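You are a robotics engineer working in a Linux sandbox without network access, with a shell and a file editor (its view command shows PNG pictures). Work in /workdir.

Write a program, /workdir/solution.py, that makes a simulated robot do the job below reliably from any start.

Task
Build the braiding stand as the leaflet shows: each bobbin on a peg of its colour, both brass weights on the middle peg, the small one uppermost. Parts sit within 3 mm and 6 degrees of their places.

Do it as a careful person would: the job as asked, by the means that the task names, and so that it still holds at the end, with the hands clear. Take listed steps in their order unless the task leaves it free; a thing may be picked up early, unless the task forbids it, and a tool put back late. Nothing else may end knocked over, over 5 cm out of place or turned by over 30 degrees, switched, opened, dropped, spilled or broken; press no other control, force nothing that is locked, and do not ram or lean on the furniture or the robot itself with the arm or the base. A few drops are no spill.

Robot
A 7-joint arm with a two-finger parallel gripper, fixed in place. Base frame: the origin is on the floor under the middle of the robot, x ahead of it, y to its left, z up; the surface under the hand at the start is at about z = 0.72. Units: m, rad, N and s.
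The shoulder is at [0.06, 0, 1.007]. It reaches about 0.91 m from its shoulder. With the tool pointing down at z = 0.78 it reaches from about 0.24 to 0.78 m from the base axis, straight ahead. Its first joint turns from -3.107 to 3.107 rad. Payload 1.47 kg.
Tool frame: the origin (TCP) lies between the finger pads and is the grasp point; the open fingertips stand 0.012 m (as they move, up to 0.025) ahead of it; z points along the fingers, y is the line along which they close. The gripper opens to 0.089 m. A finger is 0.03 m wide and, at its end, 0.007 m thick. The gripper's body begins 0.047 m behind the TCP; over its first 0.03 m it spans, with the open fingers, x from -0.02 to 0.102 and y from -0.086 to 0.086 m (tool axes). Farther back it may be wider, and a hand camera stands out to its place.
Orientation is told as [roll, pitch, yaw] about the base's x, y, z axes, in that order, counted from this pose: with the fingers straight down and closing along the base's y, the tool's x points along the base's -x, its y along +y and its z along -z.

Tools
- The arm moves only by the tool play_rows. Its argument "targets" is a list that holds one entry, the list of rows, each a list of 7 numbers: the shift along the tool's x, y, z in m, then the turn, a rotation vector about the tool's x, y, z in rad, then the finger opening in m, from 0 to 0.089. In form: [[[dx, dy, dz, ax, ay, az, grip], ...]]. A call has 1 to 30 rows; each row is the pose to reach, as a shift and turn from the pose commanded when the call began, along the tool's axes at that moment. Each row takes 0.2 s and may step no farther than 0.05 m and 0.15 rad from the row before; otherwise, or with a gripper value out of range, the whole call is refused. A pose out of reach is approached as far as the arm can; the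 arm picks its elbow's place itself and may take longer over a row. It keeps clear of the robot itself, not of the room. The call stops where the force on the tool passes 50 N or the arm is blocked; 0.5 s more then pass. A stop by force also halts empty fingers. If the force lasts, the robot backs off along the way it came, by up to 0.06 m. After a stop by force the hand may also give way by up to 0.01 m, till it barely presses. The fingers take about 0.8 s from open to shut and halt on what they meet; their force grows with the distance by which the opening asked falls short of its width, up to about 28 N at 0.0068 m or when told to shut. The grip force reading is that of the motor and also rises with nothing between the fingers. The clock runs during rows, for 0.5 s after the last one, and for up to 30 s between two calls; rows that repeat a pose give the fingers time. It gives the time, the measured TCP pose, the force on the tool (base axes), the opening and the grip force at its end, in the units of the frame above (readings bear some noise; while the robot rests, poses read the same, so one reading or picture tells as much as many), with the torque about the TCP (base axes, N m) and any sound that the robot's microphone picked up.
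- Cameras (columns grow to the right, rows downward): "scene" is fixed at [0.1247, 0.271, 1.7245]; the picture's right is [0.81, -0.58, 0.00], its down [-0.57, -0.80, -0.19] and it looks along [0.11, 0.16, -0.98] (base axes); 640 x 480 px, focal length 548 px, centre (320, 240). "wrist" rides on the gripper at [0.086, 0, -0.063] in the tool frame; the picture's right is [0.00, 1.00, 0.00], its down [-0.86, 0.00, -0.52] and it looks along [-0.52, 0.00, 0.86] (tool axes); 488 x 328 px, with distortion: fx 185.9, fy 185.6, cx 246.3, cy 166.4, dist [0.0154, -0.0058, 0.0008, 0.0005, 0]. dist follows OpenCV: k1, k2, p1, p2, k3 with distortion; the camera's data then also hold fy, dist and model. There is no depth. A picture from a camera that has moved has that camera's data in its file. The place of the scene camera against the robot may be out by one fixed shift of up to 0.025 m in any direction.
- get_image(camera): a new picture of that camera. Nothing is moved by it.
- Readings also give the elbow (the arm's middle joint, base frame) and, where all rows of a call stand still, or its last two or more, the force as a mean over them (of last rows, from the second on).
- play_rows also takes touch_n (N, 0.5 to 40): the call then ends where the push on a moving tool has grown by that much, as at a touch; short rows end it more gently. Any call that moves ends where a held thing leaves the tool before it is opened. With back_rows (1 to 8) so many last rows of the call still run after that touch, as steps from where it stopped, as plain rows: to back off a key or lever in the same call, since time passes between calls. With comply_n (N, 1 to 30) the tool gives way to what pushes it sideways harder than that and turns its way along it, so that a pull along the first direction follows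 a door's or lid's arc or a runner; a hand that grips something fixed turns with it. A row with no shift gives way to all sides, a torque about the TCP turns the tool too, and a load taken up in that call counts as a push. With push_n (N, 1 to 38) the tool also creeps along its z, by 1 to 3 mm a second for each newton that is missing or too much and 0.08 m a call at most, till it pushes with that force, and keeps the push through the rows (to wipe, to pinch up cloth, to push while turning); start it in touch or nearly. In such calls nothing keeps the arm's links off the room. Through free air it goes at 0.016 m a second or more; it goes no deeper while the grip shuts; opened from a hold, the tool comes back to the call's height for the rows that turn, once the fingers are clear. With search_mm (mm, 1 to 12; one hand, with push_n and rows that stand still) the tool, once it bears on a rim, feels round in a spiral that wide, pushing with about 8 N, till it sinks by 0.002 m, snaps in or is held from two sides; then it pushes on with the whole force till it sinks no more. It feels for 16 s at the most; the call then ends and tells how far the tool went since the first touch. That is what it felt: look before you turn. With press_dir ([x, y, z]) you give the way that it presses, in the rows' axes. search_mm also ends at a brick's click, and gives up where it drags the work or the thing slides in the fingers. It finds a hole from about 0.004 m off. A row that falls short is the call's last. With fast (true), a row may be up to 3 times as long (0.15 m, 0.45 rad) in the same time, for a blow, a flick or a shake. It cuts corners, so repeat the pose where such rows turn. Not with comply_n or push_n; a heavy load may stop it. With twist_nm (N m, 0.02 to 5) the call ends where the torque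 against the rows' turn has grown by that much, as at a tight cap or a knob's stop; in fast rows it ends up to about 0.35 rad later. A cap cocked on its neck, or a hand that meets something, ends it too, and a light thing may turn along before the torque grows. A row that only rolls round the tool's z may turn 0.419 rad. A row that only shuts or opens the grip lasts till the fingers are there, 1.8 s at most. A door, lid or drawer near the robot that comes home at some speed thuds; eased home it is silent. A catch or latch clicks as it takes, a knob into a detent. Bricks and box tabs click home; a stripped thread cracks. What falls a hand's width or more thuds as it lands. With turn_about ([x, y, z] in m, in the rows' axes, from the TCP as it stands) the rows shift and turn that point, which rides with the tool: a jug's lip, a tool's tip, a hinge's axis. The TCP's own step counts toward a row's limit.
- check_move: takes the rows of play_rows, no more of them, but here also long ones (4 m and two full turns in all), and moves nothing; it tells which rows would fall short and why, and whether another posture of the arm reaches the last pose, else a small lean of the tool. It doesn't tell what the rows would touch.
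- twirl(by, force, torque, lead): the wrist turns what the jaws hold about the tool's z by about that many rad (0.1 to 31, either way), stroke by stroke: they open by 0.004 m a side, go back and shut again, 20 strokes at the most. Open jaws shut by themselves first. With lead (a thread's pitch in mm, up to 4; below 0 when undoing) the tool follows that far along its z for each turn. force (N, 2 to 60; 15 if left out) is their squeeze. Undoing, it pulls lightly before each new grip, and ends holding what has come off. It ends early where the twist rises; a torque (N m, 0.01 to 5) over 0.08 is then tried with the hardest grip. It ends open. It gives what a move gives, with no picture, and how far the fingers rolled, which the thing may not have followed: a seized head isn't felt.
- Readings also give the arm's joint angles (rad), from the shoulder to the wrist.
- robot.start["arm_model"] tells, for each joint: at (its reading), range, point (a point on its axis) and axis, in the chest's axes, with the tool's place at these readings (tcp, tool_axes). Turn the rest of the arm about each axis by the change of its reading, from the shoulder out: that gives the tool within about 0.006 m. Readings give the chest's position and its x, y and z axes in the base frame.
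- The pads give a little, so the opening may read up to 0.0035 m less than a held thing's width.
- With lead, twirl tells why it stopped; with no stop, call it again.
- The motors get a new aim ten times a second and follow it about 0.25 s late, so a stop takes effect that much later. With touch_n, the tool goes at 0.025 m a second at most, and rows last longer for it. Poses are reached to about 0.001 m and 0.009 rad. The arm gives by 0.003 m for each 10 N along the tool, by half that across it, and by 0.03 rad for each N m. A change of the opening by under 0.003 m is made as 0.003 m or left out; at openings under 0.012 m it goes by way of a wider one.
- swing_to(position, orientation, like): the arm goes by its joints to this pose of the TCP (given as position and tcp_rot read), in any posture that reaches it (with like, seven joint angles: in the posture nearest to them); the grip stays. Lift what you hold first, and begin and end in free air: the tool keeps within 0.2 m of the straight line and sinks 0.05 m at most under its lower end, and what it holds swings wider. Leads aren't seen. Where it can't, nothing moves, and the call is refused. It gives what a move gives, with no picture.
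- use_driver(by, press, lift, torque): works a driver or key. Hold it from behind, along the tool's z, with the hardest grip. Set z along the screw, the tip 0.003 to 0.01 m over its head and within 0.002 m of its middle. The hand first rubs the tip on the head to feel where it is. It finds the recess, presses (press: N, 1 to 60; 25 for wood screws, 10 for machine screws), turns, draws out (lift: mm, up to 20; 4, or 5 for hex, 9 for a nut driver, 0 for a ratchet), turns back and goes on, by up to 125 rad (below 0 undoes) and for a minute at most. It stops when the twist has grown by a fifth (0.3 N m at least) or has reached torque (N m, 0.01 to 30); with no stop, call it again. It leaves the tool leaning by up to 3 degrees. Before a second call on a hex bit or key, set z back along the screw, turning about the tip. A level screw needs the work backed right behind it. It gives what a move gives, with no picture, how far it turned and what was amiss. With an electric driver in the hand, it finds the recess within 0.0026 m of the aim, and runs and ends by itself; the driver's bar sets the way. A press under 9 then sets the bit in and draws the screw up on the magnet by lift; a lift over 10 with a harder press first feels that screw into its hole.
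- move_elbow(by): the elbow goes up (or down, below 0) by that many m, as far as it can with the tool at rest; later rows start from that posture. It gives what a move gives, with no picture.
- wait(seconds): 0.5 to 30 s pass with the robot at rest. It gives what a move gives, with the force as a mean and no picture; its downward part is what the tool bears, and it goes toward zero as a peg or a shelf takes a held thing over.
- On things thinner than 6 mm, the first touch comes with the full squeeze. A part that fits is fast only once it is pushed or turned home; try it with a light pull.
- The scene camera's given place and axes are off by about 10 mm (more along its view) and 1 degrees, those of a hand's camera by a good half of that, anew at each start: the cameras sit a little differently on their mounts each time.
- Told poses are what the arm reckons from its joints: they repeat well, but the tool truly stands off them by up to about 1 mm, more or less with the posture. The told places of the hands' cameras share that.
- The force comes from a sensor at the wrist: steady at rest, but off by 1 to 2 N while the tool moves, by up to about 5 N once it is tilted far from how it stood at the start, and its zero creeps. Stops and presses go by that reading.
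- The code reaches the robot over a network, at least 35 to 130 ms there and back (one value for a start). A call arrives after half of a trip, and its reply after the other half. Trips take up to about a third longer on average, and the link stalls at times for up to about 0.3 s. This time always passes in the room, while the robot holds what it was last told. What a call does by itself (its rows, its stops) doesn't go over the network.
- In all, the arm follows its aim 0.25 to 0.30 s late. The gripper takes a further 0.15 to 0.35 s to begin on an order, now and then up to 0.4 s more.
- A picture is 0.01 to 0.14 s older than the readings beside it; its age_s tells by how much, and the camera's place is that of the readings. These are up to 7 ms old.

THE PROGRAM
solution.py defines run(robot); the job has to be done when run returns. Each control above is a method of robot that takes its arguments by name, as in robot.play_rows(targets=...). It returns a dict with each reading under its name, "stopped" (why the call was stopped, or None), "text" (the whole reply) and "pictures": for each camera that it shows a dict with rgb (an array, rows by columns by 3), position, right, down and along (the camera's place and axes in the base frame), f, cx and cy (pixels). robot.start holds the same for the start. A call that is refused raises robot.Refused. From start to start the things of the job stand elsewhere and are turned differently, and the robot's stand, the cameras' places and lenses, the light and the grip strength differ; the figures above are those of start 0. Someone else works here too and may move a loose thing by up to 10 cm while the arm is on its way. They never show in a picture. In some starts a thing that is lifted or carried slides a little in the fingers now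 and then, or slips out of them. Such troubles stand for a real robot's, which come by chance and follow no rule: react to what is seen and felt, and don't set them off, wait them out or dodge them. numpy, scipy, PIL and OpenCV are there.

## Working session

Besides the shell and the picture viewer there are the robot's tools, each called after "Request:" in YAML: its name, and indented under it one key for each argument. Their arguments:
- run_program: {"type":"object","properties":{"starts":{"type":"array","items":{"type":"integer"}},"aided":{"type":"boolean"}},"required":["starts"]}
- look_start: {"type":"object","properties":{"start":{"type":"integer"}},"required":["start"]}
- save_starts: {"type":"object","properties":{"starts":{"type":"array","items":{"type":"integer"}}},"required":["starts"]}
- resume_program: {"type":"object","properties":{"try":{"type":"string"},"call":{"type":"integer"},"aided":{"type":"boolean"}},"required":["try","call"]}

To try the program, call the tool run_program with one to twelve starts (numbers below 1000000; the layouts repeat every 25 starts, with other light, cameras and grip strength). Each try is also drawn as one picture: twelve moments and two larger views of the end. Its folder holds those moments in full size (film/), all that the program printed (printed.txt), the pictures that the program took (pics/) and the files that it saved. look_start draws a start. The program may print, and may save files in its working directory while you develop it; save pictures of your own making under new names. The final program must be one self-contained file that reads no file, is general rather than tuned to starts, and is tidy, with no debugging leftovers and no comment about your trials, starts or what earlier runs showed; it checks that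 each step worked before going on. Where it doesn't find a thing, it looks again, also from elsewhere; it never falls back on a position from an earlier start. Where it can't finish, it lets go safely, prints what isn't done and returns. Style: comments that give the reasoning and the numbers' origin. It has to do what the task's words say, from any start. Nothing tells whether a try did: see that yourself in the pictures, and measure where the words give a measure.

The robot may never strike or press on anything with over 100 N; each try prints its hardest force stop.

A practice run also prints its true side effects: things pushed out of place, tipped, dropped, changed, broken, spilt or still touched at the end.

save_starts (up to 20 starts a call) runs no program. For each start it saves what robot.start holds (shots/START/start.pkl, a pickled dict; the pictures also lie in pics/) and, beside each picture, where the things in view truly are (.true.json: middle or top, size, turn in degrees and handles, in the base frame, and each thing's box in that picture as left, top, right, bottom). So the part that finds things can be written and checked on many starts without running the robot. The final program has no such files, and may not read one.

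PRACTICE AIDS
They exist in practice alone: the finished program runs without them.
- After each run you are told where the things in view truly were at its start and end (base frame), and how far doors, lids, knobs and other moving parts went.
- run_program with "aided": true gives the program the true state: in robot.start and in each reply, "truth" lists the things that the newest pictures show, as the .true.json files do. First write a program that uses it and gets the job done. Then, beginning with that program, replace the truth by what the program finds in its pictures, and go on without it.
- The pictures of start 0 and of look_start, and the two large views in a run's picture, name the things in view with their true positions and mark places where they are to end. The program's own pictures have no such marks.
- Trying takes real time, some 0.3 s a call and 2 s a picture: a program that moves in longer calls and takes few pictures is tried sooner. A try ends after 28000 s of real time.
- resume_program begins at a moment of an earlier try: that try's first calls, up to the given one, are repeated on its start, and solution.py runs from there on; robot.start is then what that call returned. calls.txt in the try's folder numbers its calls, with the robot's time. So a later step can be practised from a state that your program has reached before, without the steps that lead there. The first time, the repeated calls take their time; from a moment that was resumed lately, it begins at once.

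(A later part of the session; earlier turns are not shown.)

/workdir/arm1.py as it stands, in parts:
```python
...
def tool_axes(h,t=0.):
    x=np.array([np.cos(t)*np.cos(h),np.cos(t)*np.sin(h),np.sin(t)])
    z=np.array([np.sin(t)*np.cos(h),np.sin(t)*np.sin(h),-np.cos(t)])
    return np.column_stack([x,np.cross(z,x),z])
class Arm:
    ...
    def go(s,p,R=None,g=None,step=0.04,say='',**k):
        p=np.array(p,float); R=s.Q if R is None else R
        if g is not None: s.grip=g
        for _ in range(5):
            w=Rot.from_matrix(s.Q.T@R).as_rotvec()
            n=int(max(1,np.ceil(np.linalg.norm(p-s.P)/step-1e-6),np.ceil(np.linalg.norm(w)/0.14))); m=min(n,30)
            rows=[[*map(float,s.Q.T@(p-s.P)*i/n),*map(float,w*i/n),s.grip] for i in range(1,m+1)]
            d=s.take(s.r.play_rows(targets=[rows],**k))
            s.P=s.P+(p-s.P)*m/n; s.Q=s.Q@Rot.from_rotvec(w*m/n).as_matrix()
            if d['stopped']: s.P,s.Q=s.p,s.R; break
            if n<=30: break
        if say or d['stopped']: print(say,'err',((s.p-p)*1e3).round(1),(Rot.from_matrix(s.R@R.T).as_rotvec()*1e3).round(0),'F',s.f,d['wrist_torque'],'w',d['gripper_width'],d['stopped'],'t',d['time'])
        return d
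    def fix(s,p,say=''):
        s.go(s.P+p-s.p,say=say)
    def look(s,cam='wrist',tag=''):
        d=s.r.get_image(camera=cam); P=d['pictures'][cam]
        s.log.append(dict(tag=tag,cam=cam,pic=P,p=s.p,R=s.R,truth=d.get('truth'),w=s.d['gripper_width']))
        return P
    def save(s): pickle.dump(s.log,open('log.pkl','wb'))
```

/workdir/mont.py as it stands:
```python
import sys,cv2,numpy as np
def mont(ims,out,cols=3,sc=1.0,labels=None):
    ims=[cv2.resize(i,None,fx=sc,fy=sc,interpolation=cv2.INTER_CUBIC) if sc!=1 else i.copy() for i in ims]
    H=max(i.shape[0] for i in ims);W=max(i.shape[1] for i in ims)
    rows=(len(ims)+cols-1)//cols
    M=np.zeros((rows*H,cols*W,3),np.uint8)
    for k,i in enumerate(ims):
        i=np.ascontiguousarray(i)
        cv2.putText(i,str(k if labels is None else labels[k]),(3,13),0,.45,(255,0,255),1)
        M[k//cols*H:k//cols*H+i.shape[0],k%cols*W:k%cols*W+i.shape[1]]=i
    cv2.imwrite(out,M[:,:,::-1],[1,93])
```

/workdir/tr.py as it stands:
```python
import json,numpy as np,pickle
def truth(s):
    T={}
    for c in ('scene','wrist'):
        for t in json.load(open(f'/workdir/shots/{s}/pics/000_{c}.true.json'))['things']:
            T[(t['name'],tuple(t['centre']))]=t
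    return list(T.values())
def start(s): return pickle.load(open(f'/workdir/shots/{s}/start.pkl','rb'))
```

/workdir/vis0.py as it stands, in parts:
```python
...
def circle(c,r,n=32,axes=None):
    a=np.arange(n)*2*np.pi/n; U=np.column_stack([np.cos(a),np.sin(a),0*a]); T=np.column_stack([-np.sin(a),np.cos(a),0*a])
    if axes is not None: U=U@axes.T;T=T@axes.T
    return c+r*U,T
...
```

```bash
cd /workdir; cat $(ls -d runs/* | tail -1)/printed.txt | cut -c1-420
```

```text
at err [ 0.6 -0.2 -0.1] [-3. -1.  2.] F [-0.1 -0.5 -0.3] [0.06, -0.02, -0.01] w 0.0499 None t 9.4
grip err [ 0.3 -0.3 -0.3] [-2.  0.  2.] F [-0.6 -0.4  0.7] [0.14, 0.02, 0.0] w 0.0333 None t 10.8
off 0 0 [-0.   0.6  0.5]
  down err [ 0.5 -0.1  1.7] [-0. -2. -0.] F [1.4 1.7 1.6] [0.06, -0.02, -0.02] w 0.0333 None t 21.8
  bottom z 0.7443 [0.1 0.6]
  up err [-0.  -0.8 -0.6] [-3. -0.  2.] F [-0.2 -0.3 -0.6] [0.05, -0.02, -0.02] w 0.0333 None t 24.6
off 1 0 [-0.4 -0.1  0.3]
  down err [-0.1 -0.7 22.7] [-3. -0.  2.] F [-0.2 -0.2  0.1] [0.01, 0.0, -0.02] w 0.0333 stopped in row 9: the force on the tool changed by as much as was asked; the commanded pose now lies on the row's line, as far along as the tool got t 28.6
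  bottom z 0.7651 [-0.5  0. ]
  search stopped in row 3: it sank and bears again, or is held from two sides; the commanded pose is now the measured one 0.7439 [-1.  -0.6] [-0.4 -0.2  0.2] 31.9 ['time: 31.9', 'elbow: [0.12, 0.118, 1.2729]', 'the tool went since the first touch: [-0.0006, -0.0007, -0.0208]', 'stopped in row 3: it sank and bears again, or is held from two sides; the commanded pose is now the measured one']
  up err [-0.2  0.   0. ] [0. 0. 0.] F [-0.3 -0.1 -0.8] [0.03, -0.04, -0.04] w 0.0333 None t 34.6
off 0 1 [-0.4  0.2 -0.4]
  down err [ 0.7 -0.4 22.9] [0. 0. 0.] F [-0.1 -0.8  0.5] [0.02, -0.04, -0.03] w 0.0333 stopped in row 10: the force on the tool changed by as much as was asked; the commanded pose now lies on the row's line, as far along as the tool got t 38.9
  bottom z 0.7648 [ 0.3 -0.2]
  search None 0.7441 [-9.6 -1.2] [-2.9  4.8  4.1] 51.9 ['time: 51.9', 'elbow: [0.115, 0.1181, 1.274]', 'the tool went since the first touch: [-0.0098, -0.0011, 0.0001]']
  up err [ 3.1 -5.  -3.9] [-7. -0. -7.] F [-0.2 -0.4 -0.8] [0.07, -0.02, -0.02] w 0.0333 None t 54.7
off 2 0 [ 0.9  0.  -0.6]
  down err [ 3.2 -4.9 20.5] [-7. -0. -7.] F [ 0.2  0.3 -0.2] [0.02, 0.0, -0.03] w 0.0333 stopped in row 8: the force on the tool changed by as much as was asked; the commanded pose now lies on the row's line, as far along as the tool got t 58.5
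  bottom z 0.7658 [ 0.6 -0.1]
  search None 0.7628 [ 6.1 -2.8] [ 3.4  3.9 10.2] 75.7 ['time: 75.7', 'elbow: [0.1171, 0.1021, 1.281]', 'the tool went since the first touch: [0.0051, -0.0029, -0.0029]']
  up err [-4.1 -5.6 -8.3] [-20.   9.   3.] F [ 0.1 -0.1 -0.8] [0.03, 0.02, -0.03] w 0.0323 None t 77.2
off 0 -2 [ 0.1 -0.2 -1.4]
  down err [-3.1 -5.  14.3] [-18.   8.   3.] F [-0.5 -0.4  0.6] [0.04, -0.03, -0.04] w 0.0323 stopped in row 11: the force on the tool changed by as much as was asked; the commanded pose now lies on the row's line, as far along as the tool got t 81.6
  bottom z 0.7633 [ 0.5 -0.1]
  search stopped in row 3: it sank and bears again, or is held from two sides; the commanded pose is now the measured one 0.7581 [-8.9 -2.7] [ 0.  -0.3  0.1] 91.8 ['time: 91.8', 'elbow: [0.107, 0.1048, 1.281]', 'the tool went since the first touch: [-0.0096, -0.0027, -0.0051]', 'stopped in row 3: it sank and bears again, or is held from two sides; the commanded pose is now the measured one']
  up err [-0.1  0.9 -1.4] [1. 1. 0.] F [-1.   1.3 -5.6] [0.14, -0.06, -0.03] w 0.0323 None t 93.6
off -3 0 [ 0.1 -0.8 -0.9]
  down err [ 0.8  0.4 22.3] [-1.  1.  0.] F [ 0.  -0.8  0. ] [0.07, -0.02, -0.01] w 0.0323 stopped in row 11: the force on the tool changed by as much as was asked; the commanded pose now lies on the row's line, as far along as the tool got t 98.2
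  bottom z 0.7638 [ 0.6 -0.4]
  search stopped in row 3: it sank and bears again, or is held from two sides; the commanded pose is now the measured one 0.7574 [ 0.3 -2.2] [ 0.2 -1.   0.9] 109.5 ['time: 109.5', 'elbow: [0.1059, 0.1089, 1.2801]', 'the tool went since the first touch: [-0.0008, -0.0016, -0.006]', 'stopped in row 3: it sank and bears again, or is held from two sides; the commanded pose is now the measured one']
  up err [ 0.7  0.7 -1.6] [-1.  2. -1.] F [-0.3  0.2 -4.7] [0.1, -0.04, -0.02] w 0.0323 None t 111.3
off 0 3 [-0.3  0.2  0.5]
  down err [ 1.2  0.2 20. ] [-3.  3.  0.] F [ 0.3 -0.7  0.3] [0.03, -0.04, -0.03] w 0.0323 stopped in row 15: the force on the tool changed by as much as was asked; the commanded pose now lies on the row's line, as far along as the tool got t 116.4
  bottom z 0.7634 [0.9 0.5]
  search stopped in row 3: it sank and bears again, or is held from two sides; the commanded pose is now the measured one 0.7569 [ 0.6 -0.5] [-0.3 -0.6  0.4] 124.9 ['time: 124.9', 'elbow: [0.0999, 0.1151, 1.279]', 'the tool went since the first touch: [-0.0006, -0.0009, -0.0056]', 'stopped in row 3: it sank and bears again, or is held from two sides; the commanded pose is now the measured one']
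  up err [-0.1  0.8 -1.4] [-2.  0. -0.] F [-0.8  1.  -5.3] [0.1, -0.07, -0.03] w 0.0323 None t 126.9
  down err [ 0.7  0.9 22.2] [-3.  2.  3.] F [ 0.1 -0.5  0.1] [0.06, -0.07, -0.03] w 0.0323 stopped in row 12: the force on the tool changed by as much as was asked; the commanded pose now lies on the row's line, as far along as the tool got t 130.8
at err [ 0.2 -0.2 -0.4] [ 1. -3. -4.] F [-0.1 -0.5 -0.6] [0.1, -0.01, -0.03] w 0.0397 None t 139.6
grip err [ 0.1 -0.2 -0.4] [ 1. -3. -4.] F [-0.3 -0.5 -0.4] [0.11, -0.04, -0.04] w 0.0189 None t 141.1
pull err [ 0.1 -0.7 -0.4] [ 0. -3. -2.] F [-0.2 -0.7 -0.9] [0.13, -0.04, -0.05] w 0.0189 None t 142.7
pull err [-0.  -0.3 -0.2] [ 2. -2. -3.] F [-0.3 -0.4 -0.3] [0.04, -0.02, -0.05] w 0.0189 None t 144.3
pull err [ 0.2 -0.2 -0.2] [ 1. -4. -2.] F [-0.4 -0.5 -0.8] [0.1, -0.04, -0.06] w 0.0189 None t 145.9
pull err [-0.4 -0.2 -0.4] [ 1. -4. -2.] F [-0.4 -0.4 -0.9] [0.09, -0.06, -0.05] w 0.0189 None t 147.5
off 0 0 [ 0.6  0.2 -0.3] [ 1. -3. -4.]
  down err [-0.7 -0.9 21.4] [ 2. -3. -2.] F [-0.1 -0.3  0.3] [0.1, -0.04, -0.05] w 0.0189 stopped in row 13: the force on the tool changed by as much as was asked; the commanded pose now lies on the row's line, as far along as the tool got t 154.7
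  bottom z 0.7437 [-0.4 -0.3]
  search None 0.7423 [ 3. -5.] [-2.1  1.   7.9] 171.9 ['time: 171.9', 'elbow: [0.0851, 0.1021, 1.2859]', 'the tool went since the first touch: [0.0025, -0.0057, -0.0015]']
  up err [ 0.6 -2.4 -6.6] [-17.  -7.  -1.] F [ 0.  -0.4 -0.6] [0.06, 0.01, -0.03] w 0.0189 None t 173.5
off 1 0 [ 0.   0.  -0.6] [-20.  -6.  -2.]
  down err [ 1.3 -2.  13.7] [-17.  -4.  -2.] F [-0.3 -0.1  0.3] [0.09, 0.0, -0.04] w 0.0189 stopped in row 14: the force on the tool changed by as much as was asked; the commanded pose now lies on the row's line, as far along as the tool got t 178.7
  bottom z 0.7423 [0.3 0.5]
  search None 0.7407 [ 2.7 -3.9] [-2.   0.9  7.2] 195.8 ['time: 195.8', 'elbow: [0.0881, 0.104, 1.2842]', 'the tool went since the first touch: [0.0024, -0.0052, -0.0015]']
  up err [ 1.6 -2.2 -6.2] [-16.  -8.  -3.] F [-0.2 -0.6 -0.3] [0.07, -0.01, -0.03] w 0.0189 None t 197.4
off 0 1 [ 0.  -0.2  1.3] [-12. -10.  -3.]
  down err [ 1.7 -2.1 11.9] [-9. -9. -3.] F [-0.3 -0.2  0.3] [0.11, -0.02, -0.05] w 0.0189 stopped in row 17: the force on the tool changed by as much as was asked; the commanded pose now lies on the row's line, as far along as the tool got t 203.1
  bottom z 0.741 [0.5 0.2]
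  search None 0.739 [ 3.2 -4.2] [-1.8  0.9  7.7] 220.3 ['time: 220.3', 'elbow: [0.0901, 0.1021, 1.285]', 'the tool went since the first touch: [0.0026, -0.0049, -0.0015]']
  up err [ 1.  -3.3 -6.6] [-18.  -6.  -1.] F [ 0.  -0.6 -0.6] [0.1, 0.01, -0.03] w 0.0189 None t 222.1
off 2 0 [ 0.  -0.6 -0.4] [-18.  -4.  -2.]
  down err [ 1.  -2.6 11.4] [-17.  -4.  -3.] F [-0.4  0.2  0.7] [0.02, -0.02, -0.05] w 0.0189 stopped in row 18: the force on the tool changed by as much as was asked; the commanded pose now lies on the row's line, as far along as the tool got t 227.8
  bottom z 0.7396 [0.7 0.2]
  up err [-0.2 -0.5 -0.6] [-1. -2.  0.] F [-0.3 -0.4 -0.5] [0.06, -0.03, -0.04] w 0.0189 None t 229.6
off 0 -2 [-0.  -0.2 -1.2] [-4.  1.  2.]
  down err [-0.3  0.7 17.7] [-2.  0.  3.] F [-0.6 -0.2  0.6] [0.09, -0.09, -0.06] w 0.0189 stopped in row 17: the force on the tool changed by as much as was asked; the commanded pose now lies on the row's line, as far along as the tool got t 235.2
  bottom z 0.7393 [-0.2  0.8]
  up err [ 0.5 -1.1  0. ] [-2.  0.  1.] F [-0.3 -0.2 -0.7] [0.04, -0.03, -0.05] w 0.0189 None t 237.0
off -3 0 [-0.1  0.5  0.1] [-4.  1.  4.]
  down err [ 0.2 -0.7 17.7] [-1.  0.  2.] F [ 0.2 -0.4  0.6] [0.08, 0.02, -0.02] w 0.0189 stopped in row 17: the force on the tool changed by as much as was asked; the commanded pose now lies on the row's line, as far along as the tool got t 242.6
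  bottom z 0.7395 [0.1 0.4]
  up err [-0.4 -0.1 -0.2] [-1.  0.  0.] F [-0.3  0.1 -0.6] [0.0, -0.03, -0.05] w 0.0189 None t 244.4
off 0 3 [-0.1 -0.4  0.4] [-2.  0.  2.]
  down err [ 0.5  0.1 17. ] [-1.  0.  2.] F [-0.1  0.1  0.5] [0.07, -0.02, -0.04] w 0.0189 stopped in row 19: the force on the tool changed by as much as was asked; the commanded pose now lies on the row's line, as far along as the tool got t 250.3
  bottom z 0.7395 [0.7 0.3]
  up err [-0.5 -0.8  0. ] [-1.  0.  0.] F [ 0.  -0.2 -0.4] [0.02, 0.01, -0.03] w 0.0189 None t 252.1
  down err [-0.8  0.  17.5] [-1.  0.  2.] F [-0.2  0.3  0.4] [0.04, -0.04, -0.05] w 0.0189 stopped in row 17: the force on the tool changed by as much as was asked; the commanded pose now lies on the row's line, as far along as the tool got t 256.9
```

```bash
cd /workdir
python3 -c "
from mont import *;import pickle
L=pickle.load(open('runs/007_start0/log.pkl','rb'))
print([(i,l['tag']) for i,l in enumerate(L)])
W=[l['pic']['rgb'] for l in L if l['cam']=='wrist']
mont([W[i][100:328,130:360] for i in (2,3,6,10,12,13,14,15)],'v/a.jpg',4,2.1)
"
```

```text
[(0, 'open'), (1, 'held'), (2, 'over'), (3, 'after'), (4, 'after'), (5, 'after'), (6, 'after'), (7, 'after'), (8, 'after'), (9, 'after'), (10, 'done'), (11, 'leg'), (12, 'open'), (13, 'held'), (14, 'over'), (15, 'close'), (16, 'after'), (17, 'after'), (18, 'after'), (19, 'after'), (20, 'after'), (21, 'after'), (22, 'after'), (23, 'done')]
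```

View /workdir/v/a.jpg

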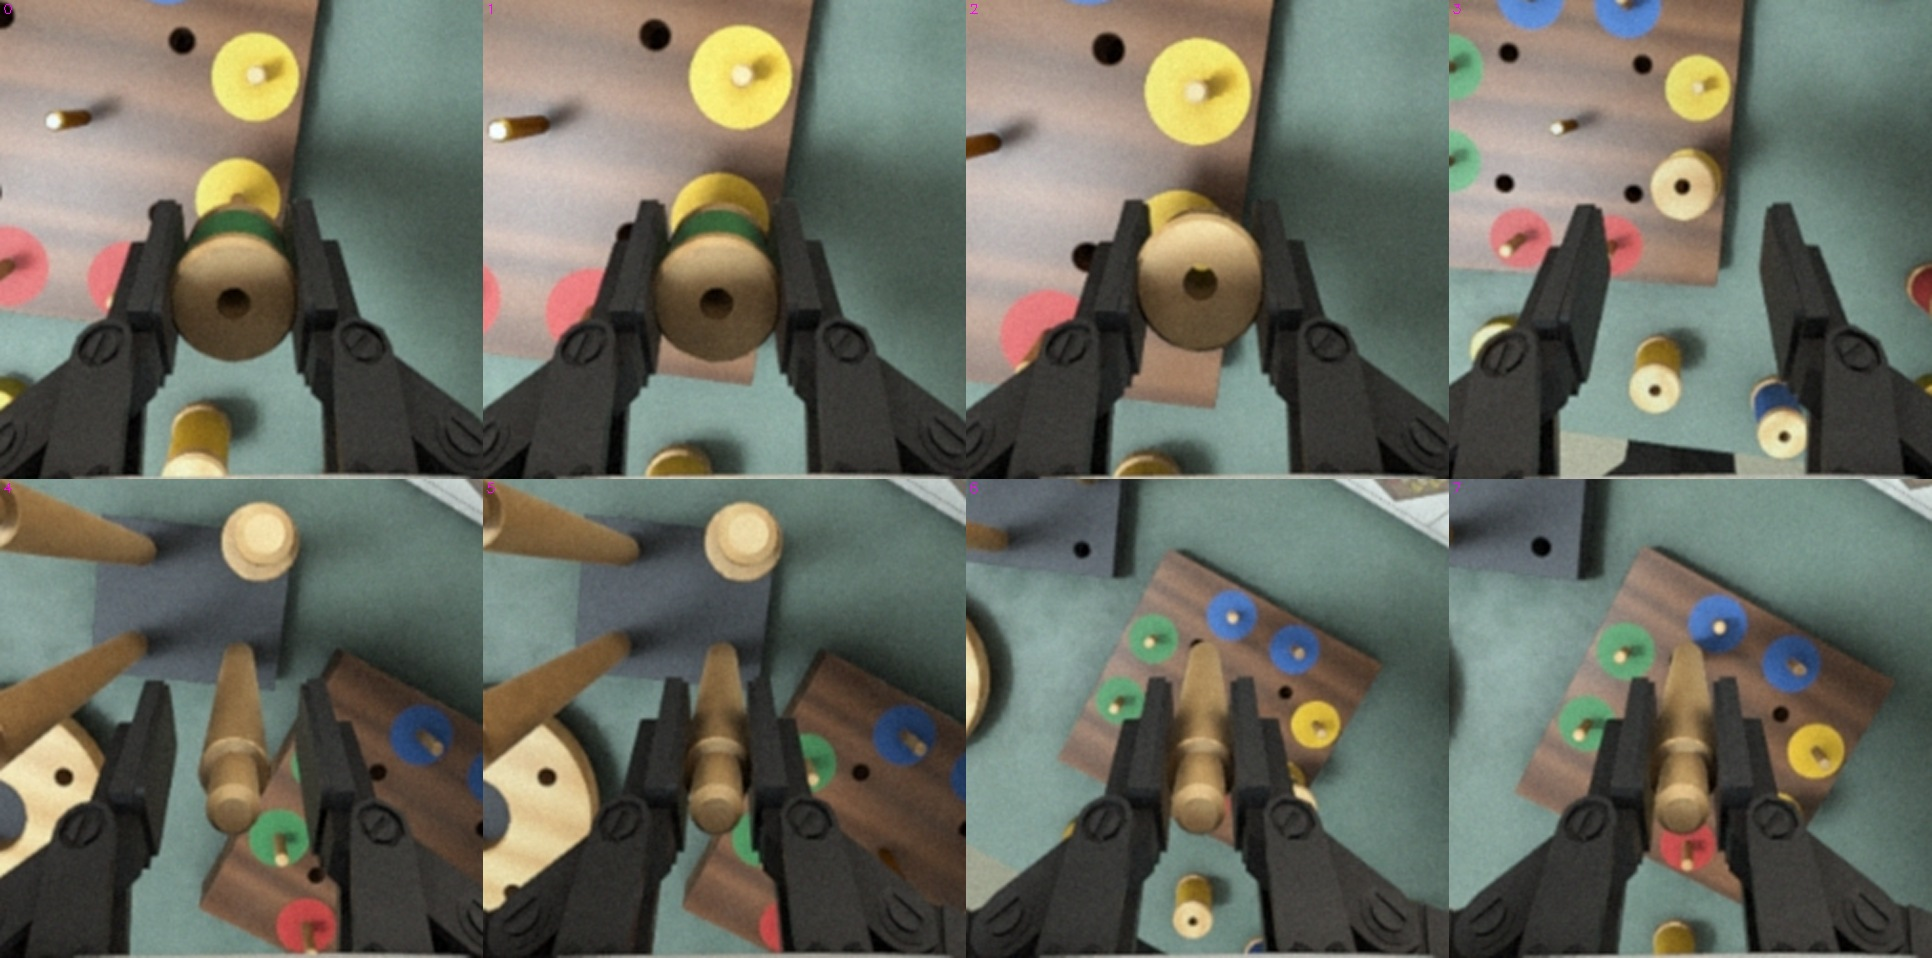

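```bash
cd /workdir; cat arm1.py | sed "s/if say or d\['stopped'\]:/if say:/" > solution.py; cat >> solution.py <<'E'
def run(robot):
    a=Arm(robot); out={}
    b=np.array([.2824,.4748,0]); yaw=-.7846; az=np.arctan2(b[1],b[0]-.06)
    U=lambda t:np.array([np.cos(t),np.sin(t),0]); Z=np.array([0,0,1.])
    def grid(name,tgt,grab,zrim,R,st):
        rec=[];good=None
        a.go(tgt+grab+Z*(zrim+.008),R); a.fix(tgt+grab+Z*(zrim+.008)); bias=(a.P-a.p); a.look(tag=name+' hover')
        pts=sorted([(i,j) for i in range(-3,4) for j in range(-3,4) if i*i+j*j<=10],key=lambda p:p[0]**2+p[1]**2)
        for i,j in pts:
            p=tgt+grab+bias+np.array([i,j,0])*st
            a.go(p+Z*(zrim+.002),R); p0=a.p.copy()
            d=a.go(p+Z*(zrim-.005),step=.0007,touch_n=3)
            e=(a.p-tgt-grab-Z*zrim)*1e3; rec.append([*((p0-tgt-grab)*1e3)[:2],*e,*a.f,d['stopped'] is not None])
            if e[2]<-3 and good is None: good=p
            a.go(a.P*[1,1,0]+Z*(p[2]+zrim+.002),step=.003)
        out[name]=np.array(rec); a.look(tag=name+' end')
        return good
    a.go([.3,.3,1.0],tool_axes(az+1.5))
    for name,c,g,tilt,zg,z0,tgt,zrim,st in (('large',[.1317,.3770,0],.055,.2,.7485,.72,b,.774,.0006),('bobbin',[.3908,.3190,0],.05,.44,.749,.72,b+.0838*U(yaw-.367),.7655,.0006),('leg',[.202,.627,0],.04,.44,.892,.728,b+.0594*U(yaw+np.pi*.75),.7445,.0008)):
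        c=np.array(c); R=tool_axes(np.arctan2(c[1],c[0]-.06),tilt); off=-R[:,2]*[1,1,0]*(.006 if name!='large' else .015)
        a.go(a.P*[1,1,0]+Z*1.0); a.go(c+Z*1.0,R,g=g); a.go(c+Z*(zg+.04)); a.look(tag=name+' above'); a.go(c+Z*zg+off,say='at',touch_n=10); a.look(tag=name+' open')
        a.go(a.P,g=0,say='grip'); grab=a.p-c-Z*z0; a.look(tag=name+' held')
        a.go(a.P+Z*.03,step=.003);a.go(a.P+Z*.05)
        R2=R if name!='large' else tool_axes(az+.2,tilt); grab=R2@R.T@grab
        a.go(tgt+grab+Z*.80,R2,say='over')
        good=grid(name,tgt,grab,zrim,R2,st)
        if good is None: print('none'); break
        for k in range(5):
            a.go(good+Z*(zrim+.002),R2); a.go(good+Z*(.72),step=.001,touch_n=6,say='down'); print((a.p-grab)[2]); 
            if (a.p-grab)[2]<zrim-.004: break
        if name=='leg':
            for k in range(4): a.go(a.P-Z*.0015,step=.0005,say='press'); print((a.p-grab)[2])
        a.go(a.P,g=g);a.go(a.P+Z*.05,say='up');a.look(tag=name+' done')
    a.save(); pickle.dump(out,open('grid.pkl','wb'))
E
```

```text
(no output)
```

Request:
run_program:
  starts: [0]
  aided: true

```text
start 0: the program ran to its end; ended at 501 s after 403 calls; force stops 0; side effects: none; picture: runs/008_start0/film.png
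truly, at the start (base frame, m): braiding stand base middle [0.282, 0.475, 0.747], turned -45.0 degrees; large counterweight middle [0.132, 0.376, 0.726], turned -17.0 degrees; small counterweight middle [0.361, 0.153, 0.726], turned -127.0 degrees; red braiding bobbin middle [0.407, 0.225, 0.738], turned 155.0 degrees; red braiding bobbin middle [0.561, 0.367, 0.738], turned -135.0 degrees; yellow braiding bobbin middle [0.586, 0.294, 0.738], turned -27.0 degrees; yellow braiding bobbin middle [0.215, 0.298, 0.738], turned -57.0 degrees; blue braiding bobbin middle [0.501, 0.318, 0.738], turned 89.0 degrees; blue braiding bobbin middle [0.264, 0.22, 0.738], turned 33.0 degrees; green braiding bobbin middle [0.503, 0.428, 0.738], turned 48.0 degrees; green braiding bobbin middle [0.39, 0.319, 0.738], turned -133.0 degrees; braiding stand leg middle [0.138, 0.65, 0.821], turned -20.0 degrees; braiding stand leg middle [0.158, 0.707, 0.821], turned -20.0 degrees; braiding stand leg middle [0.202, 0.627, 0.821], turned -20.0 degrees; braiding stand leg middle [0.222, 0.684, 0.821], turned -20.0 degrees; braiding stand top middle [0.017, 0.564, 0.743], turned -31.0 degrees
truly, at the end (base frame, m): braiding stand base middle [0.282, 0.474, 0.747], turned -45.0 degrees; large counterweight middle [0.282, 0.474, 0.75], turned -21.0 degrees; small counterweight middle [0.361, 0.153, 0.726], turned -127.0 degrees; red braiding bobbin middle [0.407, 0.225, 0.738], turned 155.0 degrees; red braiding bobbin middle [0.561, 0.367, 0.738], turned -135.0 degrees; yellow braiding bobbin middle [0.586, 0.294, 0.738], turned -27.0 degrees; yellow braiding bobbin middle [0.215, 0.298, 0.738], turned -57.0 degrees; blue braiding bobbin middle [0.501, 0.318, 0.738], turned 89.0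 degrees; green braiding bobbin middle [0.503, 0.428, 0.738], turned 48.0 degrees; braiding stand leg middle [0.138, 0.65, 0.821], turned -20.0 degrees; braiding stand leg middle [0.158, 0.707, 0.821], turned -20.0 degrees; braiding stand leg middle [0.281, 0.533, 0.819], turned -21.0 degrees; braiding stand leg middle [0.222, 0.684, 0.821], turned -20.0 degrees; braiding stand top middle [0.017, 0.564, 0.743], turned -31.0 degrees; leg block middle [0.18, 0.667, 0.733], turned -20.0 degrees; leaflet middle [0.548, 0.65, 0.853], turned -43.0 degrees
0.01] w 0.0397 stopped in row 6: the force on the tool changed by as much as was asked; the commanded pose now lies on the row's line, as far along as the tool got t 155.7
0.7442
up err [-0.1 -0.7 -0.6] [0. 0. 0.] F [-0.1 -0.2 -0.6] [0.03, -0.01, -0.02] w 0.055 None t 157.9
at err [ 0.6 -0.3 -0.4] [-0.  3.  6.] F [-0.3 -0.4 -0.2] [0.06, -0.03, -0.01] w 0.0499 None t 165.2
grip err [ 1.3 -0.4  0.1] [0. 0. 5.] F [ 0.4 -0.6  0.7] [0.0, -0.09, -0.02] w 0.0336 None t 166.6
over err [ 1.  -0.2  0.2] [-0.  3.  7.] F [ 0.2 -0.5 -1. ] [0.1, 0.01, 0.01] w 0.0336 None t 171.4
down err [-0.2  0.2 44.1] [ 1. -1.  4.] F [-0.4 -0.2 -0.9] [0.03, -0.05, -0.02] w 0.0336 stopped in row 7: the force on the tool changed by as much as was asked; the commanded pose now lies on the row's line, as far along as the tool got t 306.1
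0.7643
down err [-0.  -0.2 23.6] [ 1. -1. -5.] F [-0.9 -0.7  0.5] [0.05, 0.06, 0.01] w 0.0336 stopped in row 27: the force on the tool changed by as much as was asked; the commanded pose now lies on the row's line, as far along as the tool got t 312.9
0.7438
up err [ 0.1  0.5 -0.4] [-1.  1.  2.] F [-0.1  0.2  0.3] [-0.03, 0.01, -0.02] w 0.0496 None t 315.0
at err [-0.7 -0.4 -0.6] [ 1. -7.  1.] F [ 0.  -0.6 -0.1] [0.08, 0.01, -0.03] w 0.0397 None t 321.9
grip err [-0.7 -0.3 -0.5] [ 1. -7.  1.] F [ 0.1 -0.3  0.1] [0.05, 0.03, -0.03] w 0.0189 None t 323.1
over err [-0.7 -0.2 -0.2] [ 1. -7.  2.] F [ 0.1 -0.2 -0.8] [0.04, 0.03, -0.02] w 0.0189 None t 328.1
down err [ 0.8 -0.3 21.4] [5. 3. 1.] F [ 0.1 -0.1 -0.7] [0.1, -0.1, -0.06] w 0.0189 stopped in row 11: the force on the tool changed by as much as was asked; the commanded pose now lies on the row's line, as far along as the tool got t 486.8
0.7418
down err [-0.5 -0.4  5.7] [-1. -4.  0.] F [0.2 0.4 0.3] [0.13, -0.12, -0.05] w 0.0189 stopped in row 27: the force on the tool changed by as much as was asked; the commanded pose now lies on the row's line, as far along as the tool got t 493.6
0.7261
press err [ 0.  -0.1  1.4] [0. 0. 0.] F [-0.1 -0.5  3.6] [0.1, -0.11, -0.05] w 0.0189 None t 494.8
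0.726
press err [0.2 0.3 2.9] [-4.  2. -2.] F [-0.4 -1.   5. ] [0.01, -0.04, -0.05] w 0.0189 None t 496.0
0.726
press err [0.1 0.1 4.4] [-2.  0.  1.] F [ 0.  -1.   6.2] [-0.01, -0.01, -0.04] w 0.0189 None t 497.2
0.726
press err [0.5 1.  5.9] [0. 0. 1.] F [-0.6 -1.8  8.4] [-0.02, -0.02, -0.05] w 0.0189 None t 498.4
0.726
up err [ 0.2 -0.3 -0.1] [-6.  4. -1.] F [-0.2 -0.3 -0.1] [0.06, -0.04, -0.06] w 0.0397 None t 501.1
```

```bash
cd /workdir; D=$(ls -d runs/* | tail -1); python3 -c "
import pickle,numpy as np,cv2
G=pickle.load(open('$D/grid.pkl','rb'))
im=np.full((600,1800,3),255,np.uint8)
for k,(n,r) in enumerate(G.items()):
    cv2.putText(im,n,(600*k+10,20),0,.7,(0,0,0),1)
    for t in range(-3,4):
        cv2.line(im,(600*k+300+90*t,0),(600*k+300+90*t,600),(220,)*3);cv2.line(im,(600*k,300+90*t),(600*k+600,300+90*t),(220,)*3)
    for x in r:
        p0=(int(600*k+300+90*x[0]),int(300-90*x[1]));p=(int(600*k+300+90*x[2]),int(300-90*x[3])); c=(0,160,0) if x[4]<-3 else (0,0,255)
        cv2.circle(im,p,5,c,-1);cv2.line(im,p0,p,(150,150,150));cv2.line(im,p,(int(p[0]+20*x[5]),int(p[1]-20*x[6])),(255,0,0));cv2.putText(im,'%.1f'%x[4],(p[0]+5,p[1]-5),0,.4,c,1)
cv2.imwrite('v/a.png',im)
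"
```

```text
(no output)
```

View /workdir/v/a.png

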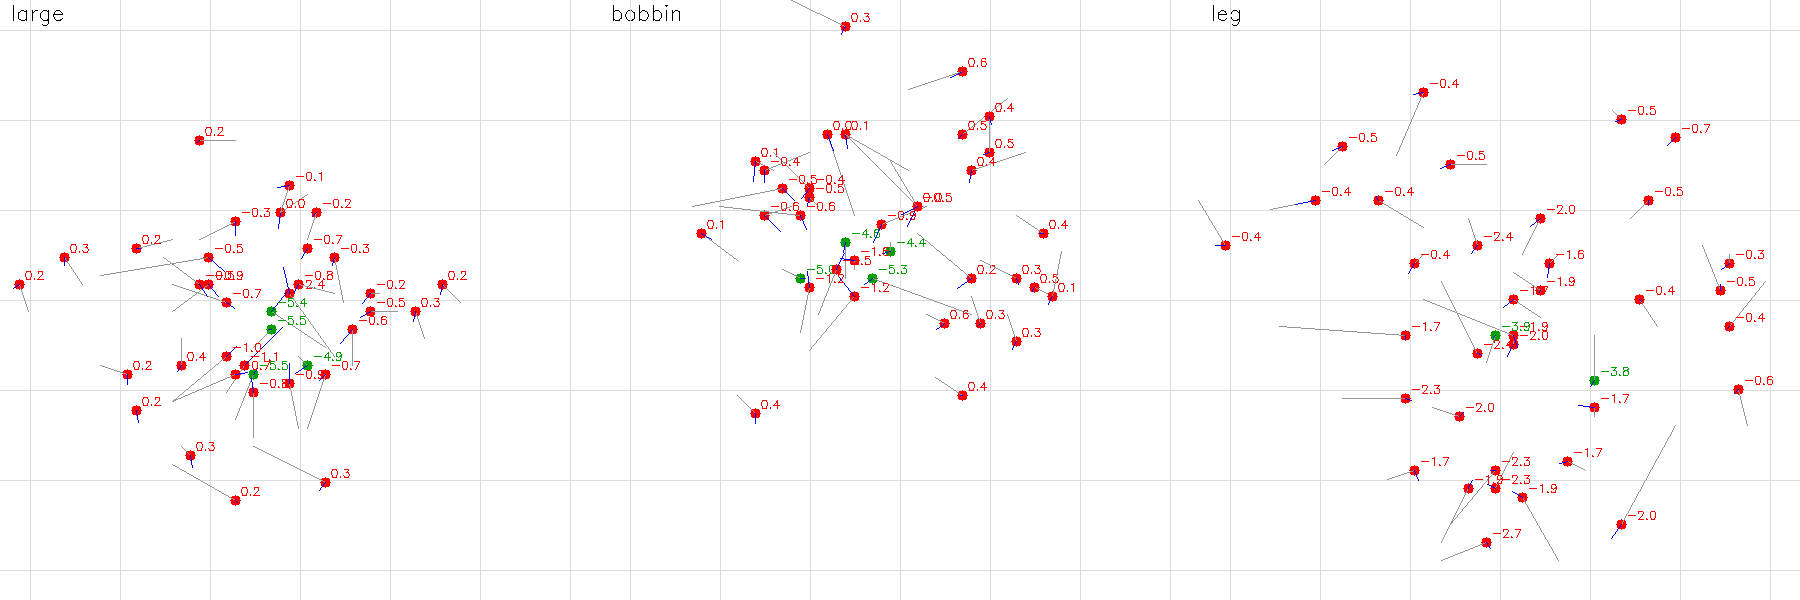

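```bash
cd /workdir
python3 -c "
import pickle
L=pickle.load(open('runs/008_start0/log.pkl','rb'))
S={}
for l in L:
    for t in l['truth']: S[t['name']]=t
for n,t in S.items():
    if 'braiding' not in n: print(t)
"
```

```text
{'name': 'large counterweight', 'centre': [0.282, 0.474, 0.75], 'size': [0.04, 0.04, 0.013], 'yaw': -21.0, 'tilt': 0, 'foot_top_z': [0.744, 0.757]}
{'name': 'small counterweight', 'centre': [0.361, 0.153, 0.726], 'size': [0.029, 0.029, 0.013], 'yaw': -127.0, 'tilt': 0, 'foot_top_z': [0.72, 0.733]}
```

Request:
save_starts:
  starts: [25,26,27,28,29,30,31,32,33,34,35,36,37,38,39,40,41,42,43,44]

```text
shots/25: start.pkl, pics/000_scene.true.json, pics/000_wrist.true.json
shots/26: start.pkl, pics/000_scene.true.json, pics/000_wrist.true.json
shots/27: start.pkl, pics/000_scene.true.json, pics/000_wrist.true.json
shots/28: start.pkl, pics/000_scene.true.json, pics/000_wrist.true.json
shots/29: start.pkl, pics/000_scene.true.json, pics/000_wrist.true.json
shots/30: start.pkl, pics/000_scene.true.json, pics/000_wrist.true.json
shots/31: start.pkl, pics/000_scene.true.json, pics/000_wrist.true.json
shots/32: start.pkl, pics/000_scene.true.json, pics/000_wrist.true.json
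shots/33: start.pkl, pics/000_scene.true.json, pics/000_wrist.true.json
shots/34: start.pkl, pics/000_scene.true.json, pics/000_wrist.true.json
shots/35: start.pkl, pics/000_scene.true.json, pics/000_wrist.true.json
shots/36: start.pkl, pics/000_scene.true.json, pics/000_wrist.true.json
shots/37: start.pkl, pics/000_scene.true.json, pics/000_wrist.true.json
shots/38: start.pkl, pics/000_scene.true.json, pics/000_wrist.true.json
shots/39: start.pkl, pics/000_scene.true.json, pics/000_wrist.true.json
shots/40: start.pkl, pics/000_scene.true.json, pics/000_wrist.true.json
shots/41: start.pkl, pics/000_scene.true.json, pics/000_wrist.true.json
shots/42: start.pkl, pics/000_scene.true.json, pics/000_wrist.true.json
shots/43: start.pkl, pics/000_scene.true.json, pics/000_wrist.true.json
shots/44: start.pkl, pics/000_scene.true.json, pics/000_wrist.true.json
```

Request:
save_starts:
  starts: [45,46,47,48,49,50,51,52,53,54,55,56,57,58,59,60,61,62,63,64]

```text
shots/45: start.pkl, pics/000_scene.true.json, pics/000_wrist.true.json
shots/46: start.pkl, pics/000_scene.true.json, pics/000_wrist.true.json
shots/47: start.pkl, pics/000_scene.true.json, pics/000_wrist.true.json
shots/48: start.pkl, pics/000_scene.true.json, pics/000_wrist.true.json
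shots/49: start.pkl, pics/000_scene.true.json, pics/000_wrist.true.json
shots/50: start.pkl, pics/000_scene.true.json, pics/000_wrist.true.json
shots/51: start.pkl, pics/000_scene.true.json, pics/000_wrist.true.json
shots/52: start.pkl, pics/000_scene.true.json, pics/000_wrist.true.json
shots/53: start.pkl, pics/000_scene.true.json, pics/000_wrist.true.json
shots/54: start.pkl, pics/000_scene.true.json, pics/000_wrist.true.json
shots/55: start.pkl, pics/000_scene.true.json, pics/000_wrist.true.json
shots/56: start.pkl, pics/000_scene.true.json, pics/000_wrist.true.json
shots/57: start.pkl, pics/000_scene.true.json, pics/000_wrist.true.json
shots/58: start.pkl, pics/000_scene.true.json, pics/000_wrist.true.json
shots/59: start.pkl, pics/000_scene.true.json, pics/000_wrist.true.json
shots/60: start.pkl, pics/000_scene.true.json, pics/000_wrist.true.json
shots/61: start.pkl, pics/000_scene.true.json, pics/000_wrist.true.json
shots/62: start.pkl, pics/000_scene.true.json, pics/000_wrist.true.json
shots/63: start.pkl, pics/000_scene.true.json, pics/000_wrist.true.json
shots/64: start.pkl, pics/000_scene.true.json, pics/000_wrist.true.json
```

```bash
cd /workdir; python3 -c "
from tr import *; from mont import *
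ims=[];big=[]
for s in range(65):
    d=start(s); im=d['pictures']['wrist']['rgb']; ims.append(im)
print([ (s,int(i.mean())) for s,i in enumerate(ims)][::4])
print(truth(25)[0],truth(0)[0]); print(start(25)['position'],start(25)['pictures']['wrist']['cx'],start(31)['pictures']['wrist']['dist'])
mont([ims[s] for s in range(25,55)],'v/a.jpg',6,.66,labels=list(range(25,55)))
"
```

```text
[(0, 102), (4, 87), (8, 102), (12, 115), (16, 98), (20, 100), (24, 125), (28, 105), (32, 99), (36, 103), (40, 97), (44, 92), (48, 100), (52, 87), (56, 114), (60, 113), (64, 90)]
{'name': 'braiding stand base', 'centre': [0.282, 0.475, 0.747], 'size': [0.204, 0.204, 0.054], 'yaw': -45.0, 'tilt': 0, 'foot_top_z': [0.72, 0.774], 'box': [202, 122, 344, 241]} {'name': 'braiding stand base', 'centre': [0.282, 0.475, 0.747], 'size': [0.204, 0.204, 0.054], 'yaw': -45.0, 'tilt': 0, 'foot_top_z': [0.72, 0.774], 'box': [323, -2, 480, 133]}
[0.1259, 0.4234, 0.9808] 246.3 [ 0.0154 -0.0058  0.0008  0.0005  0.    ]
```

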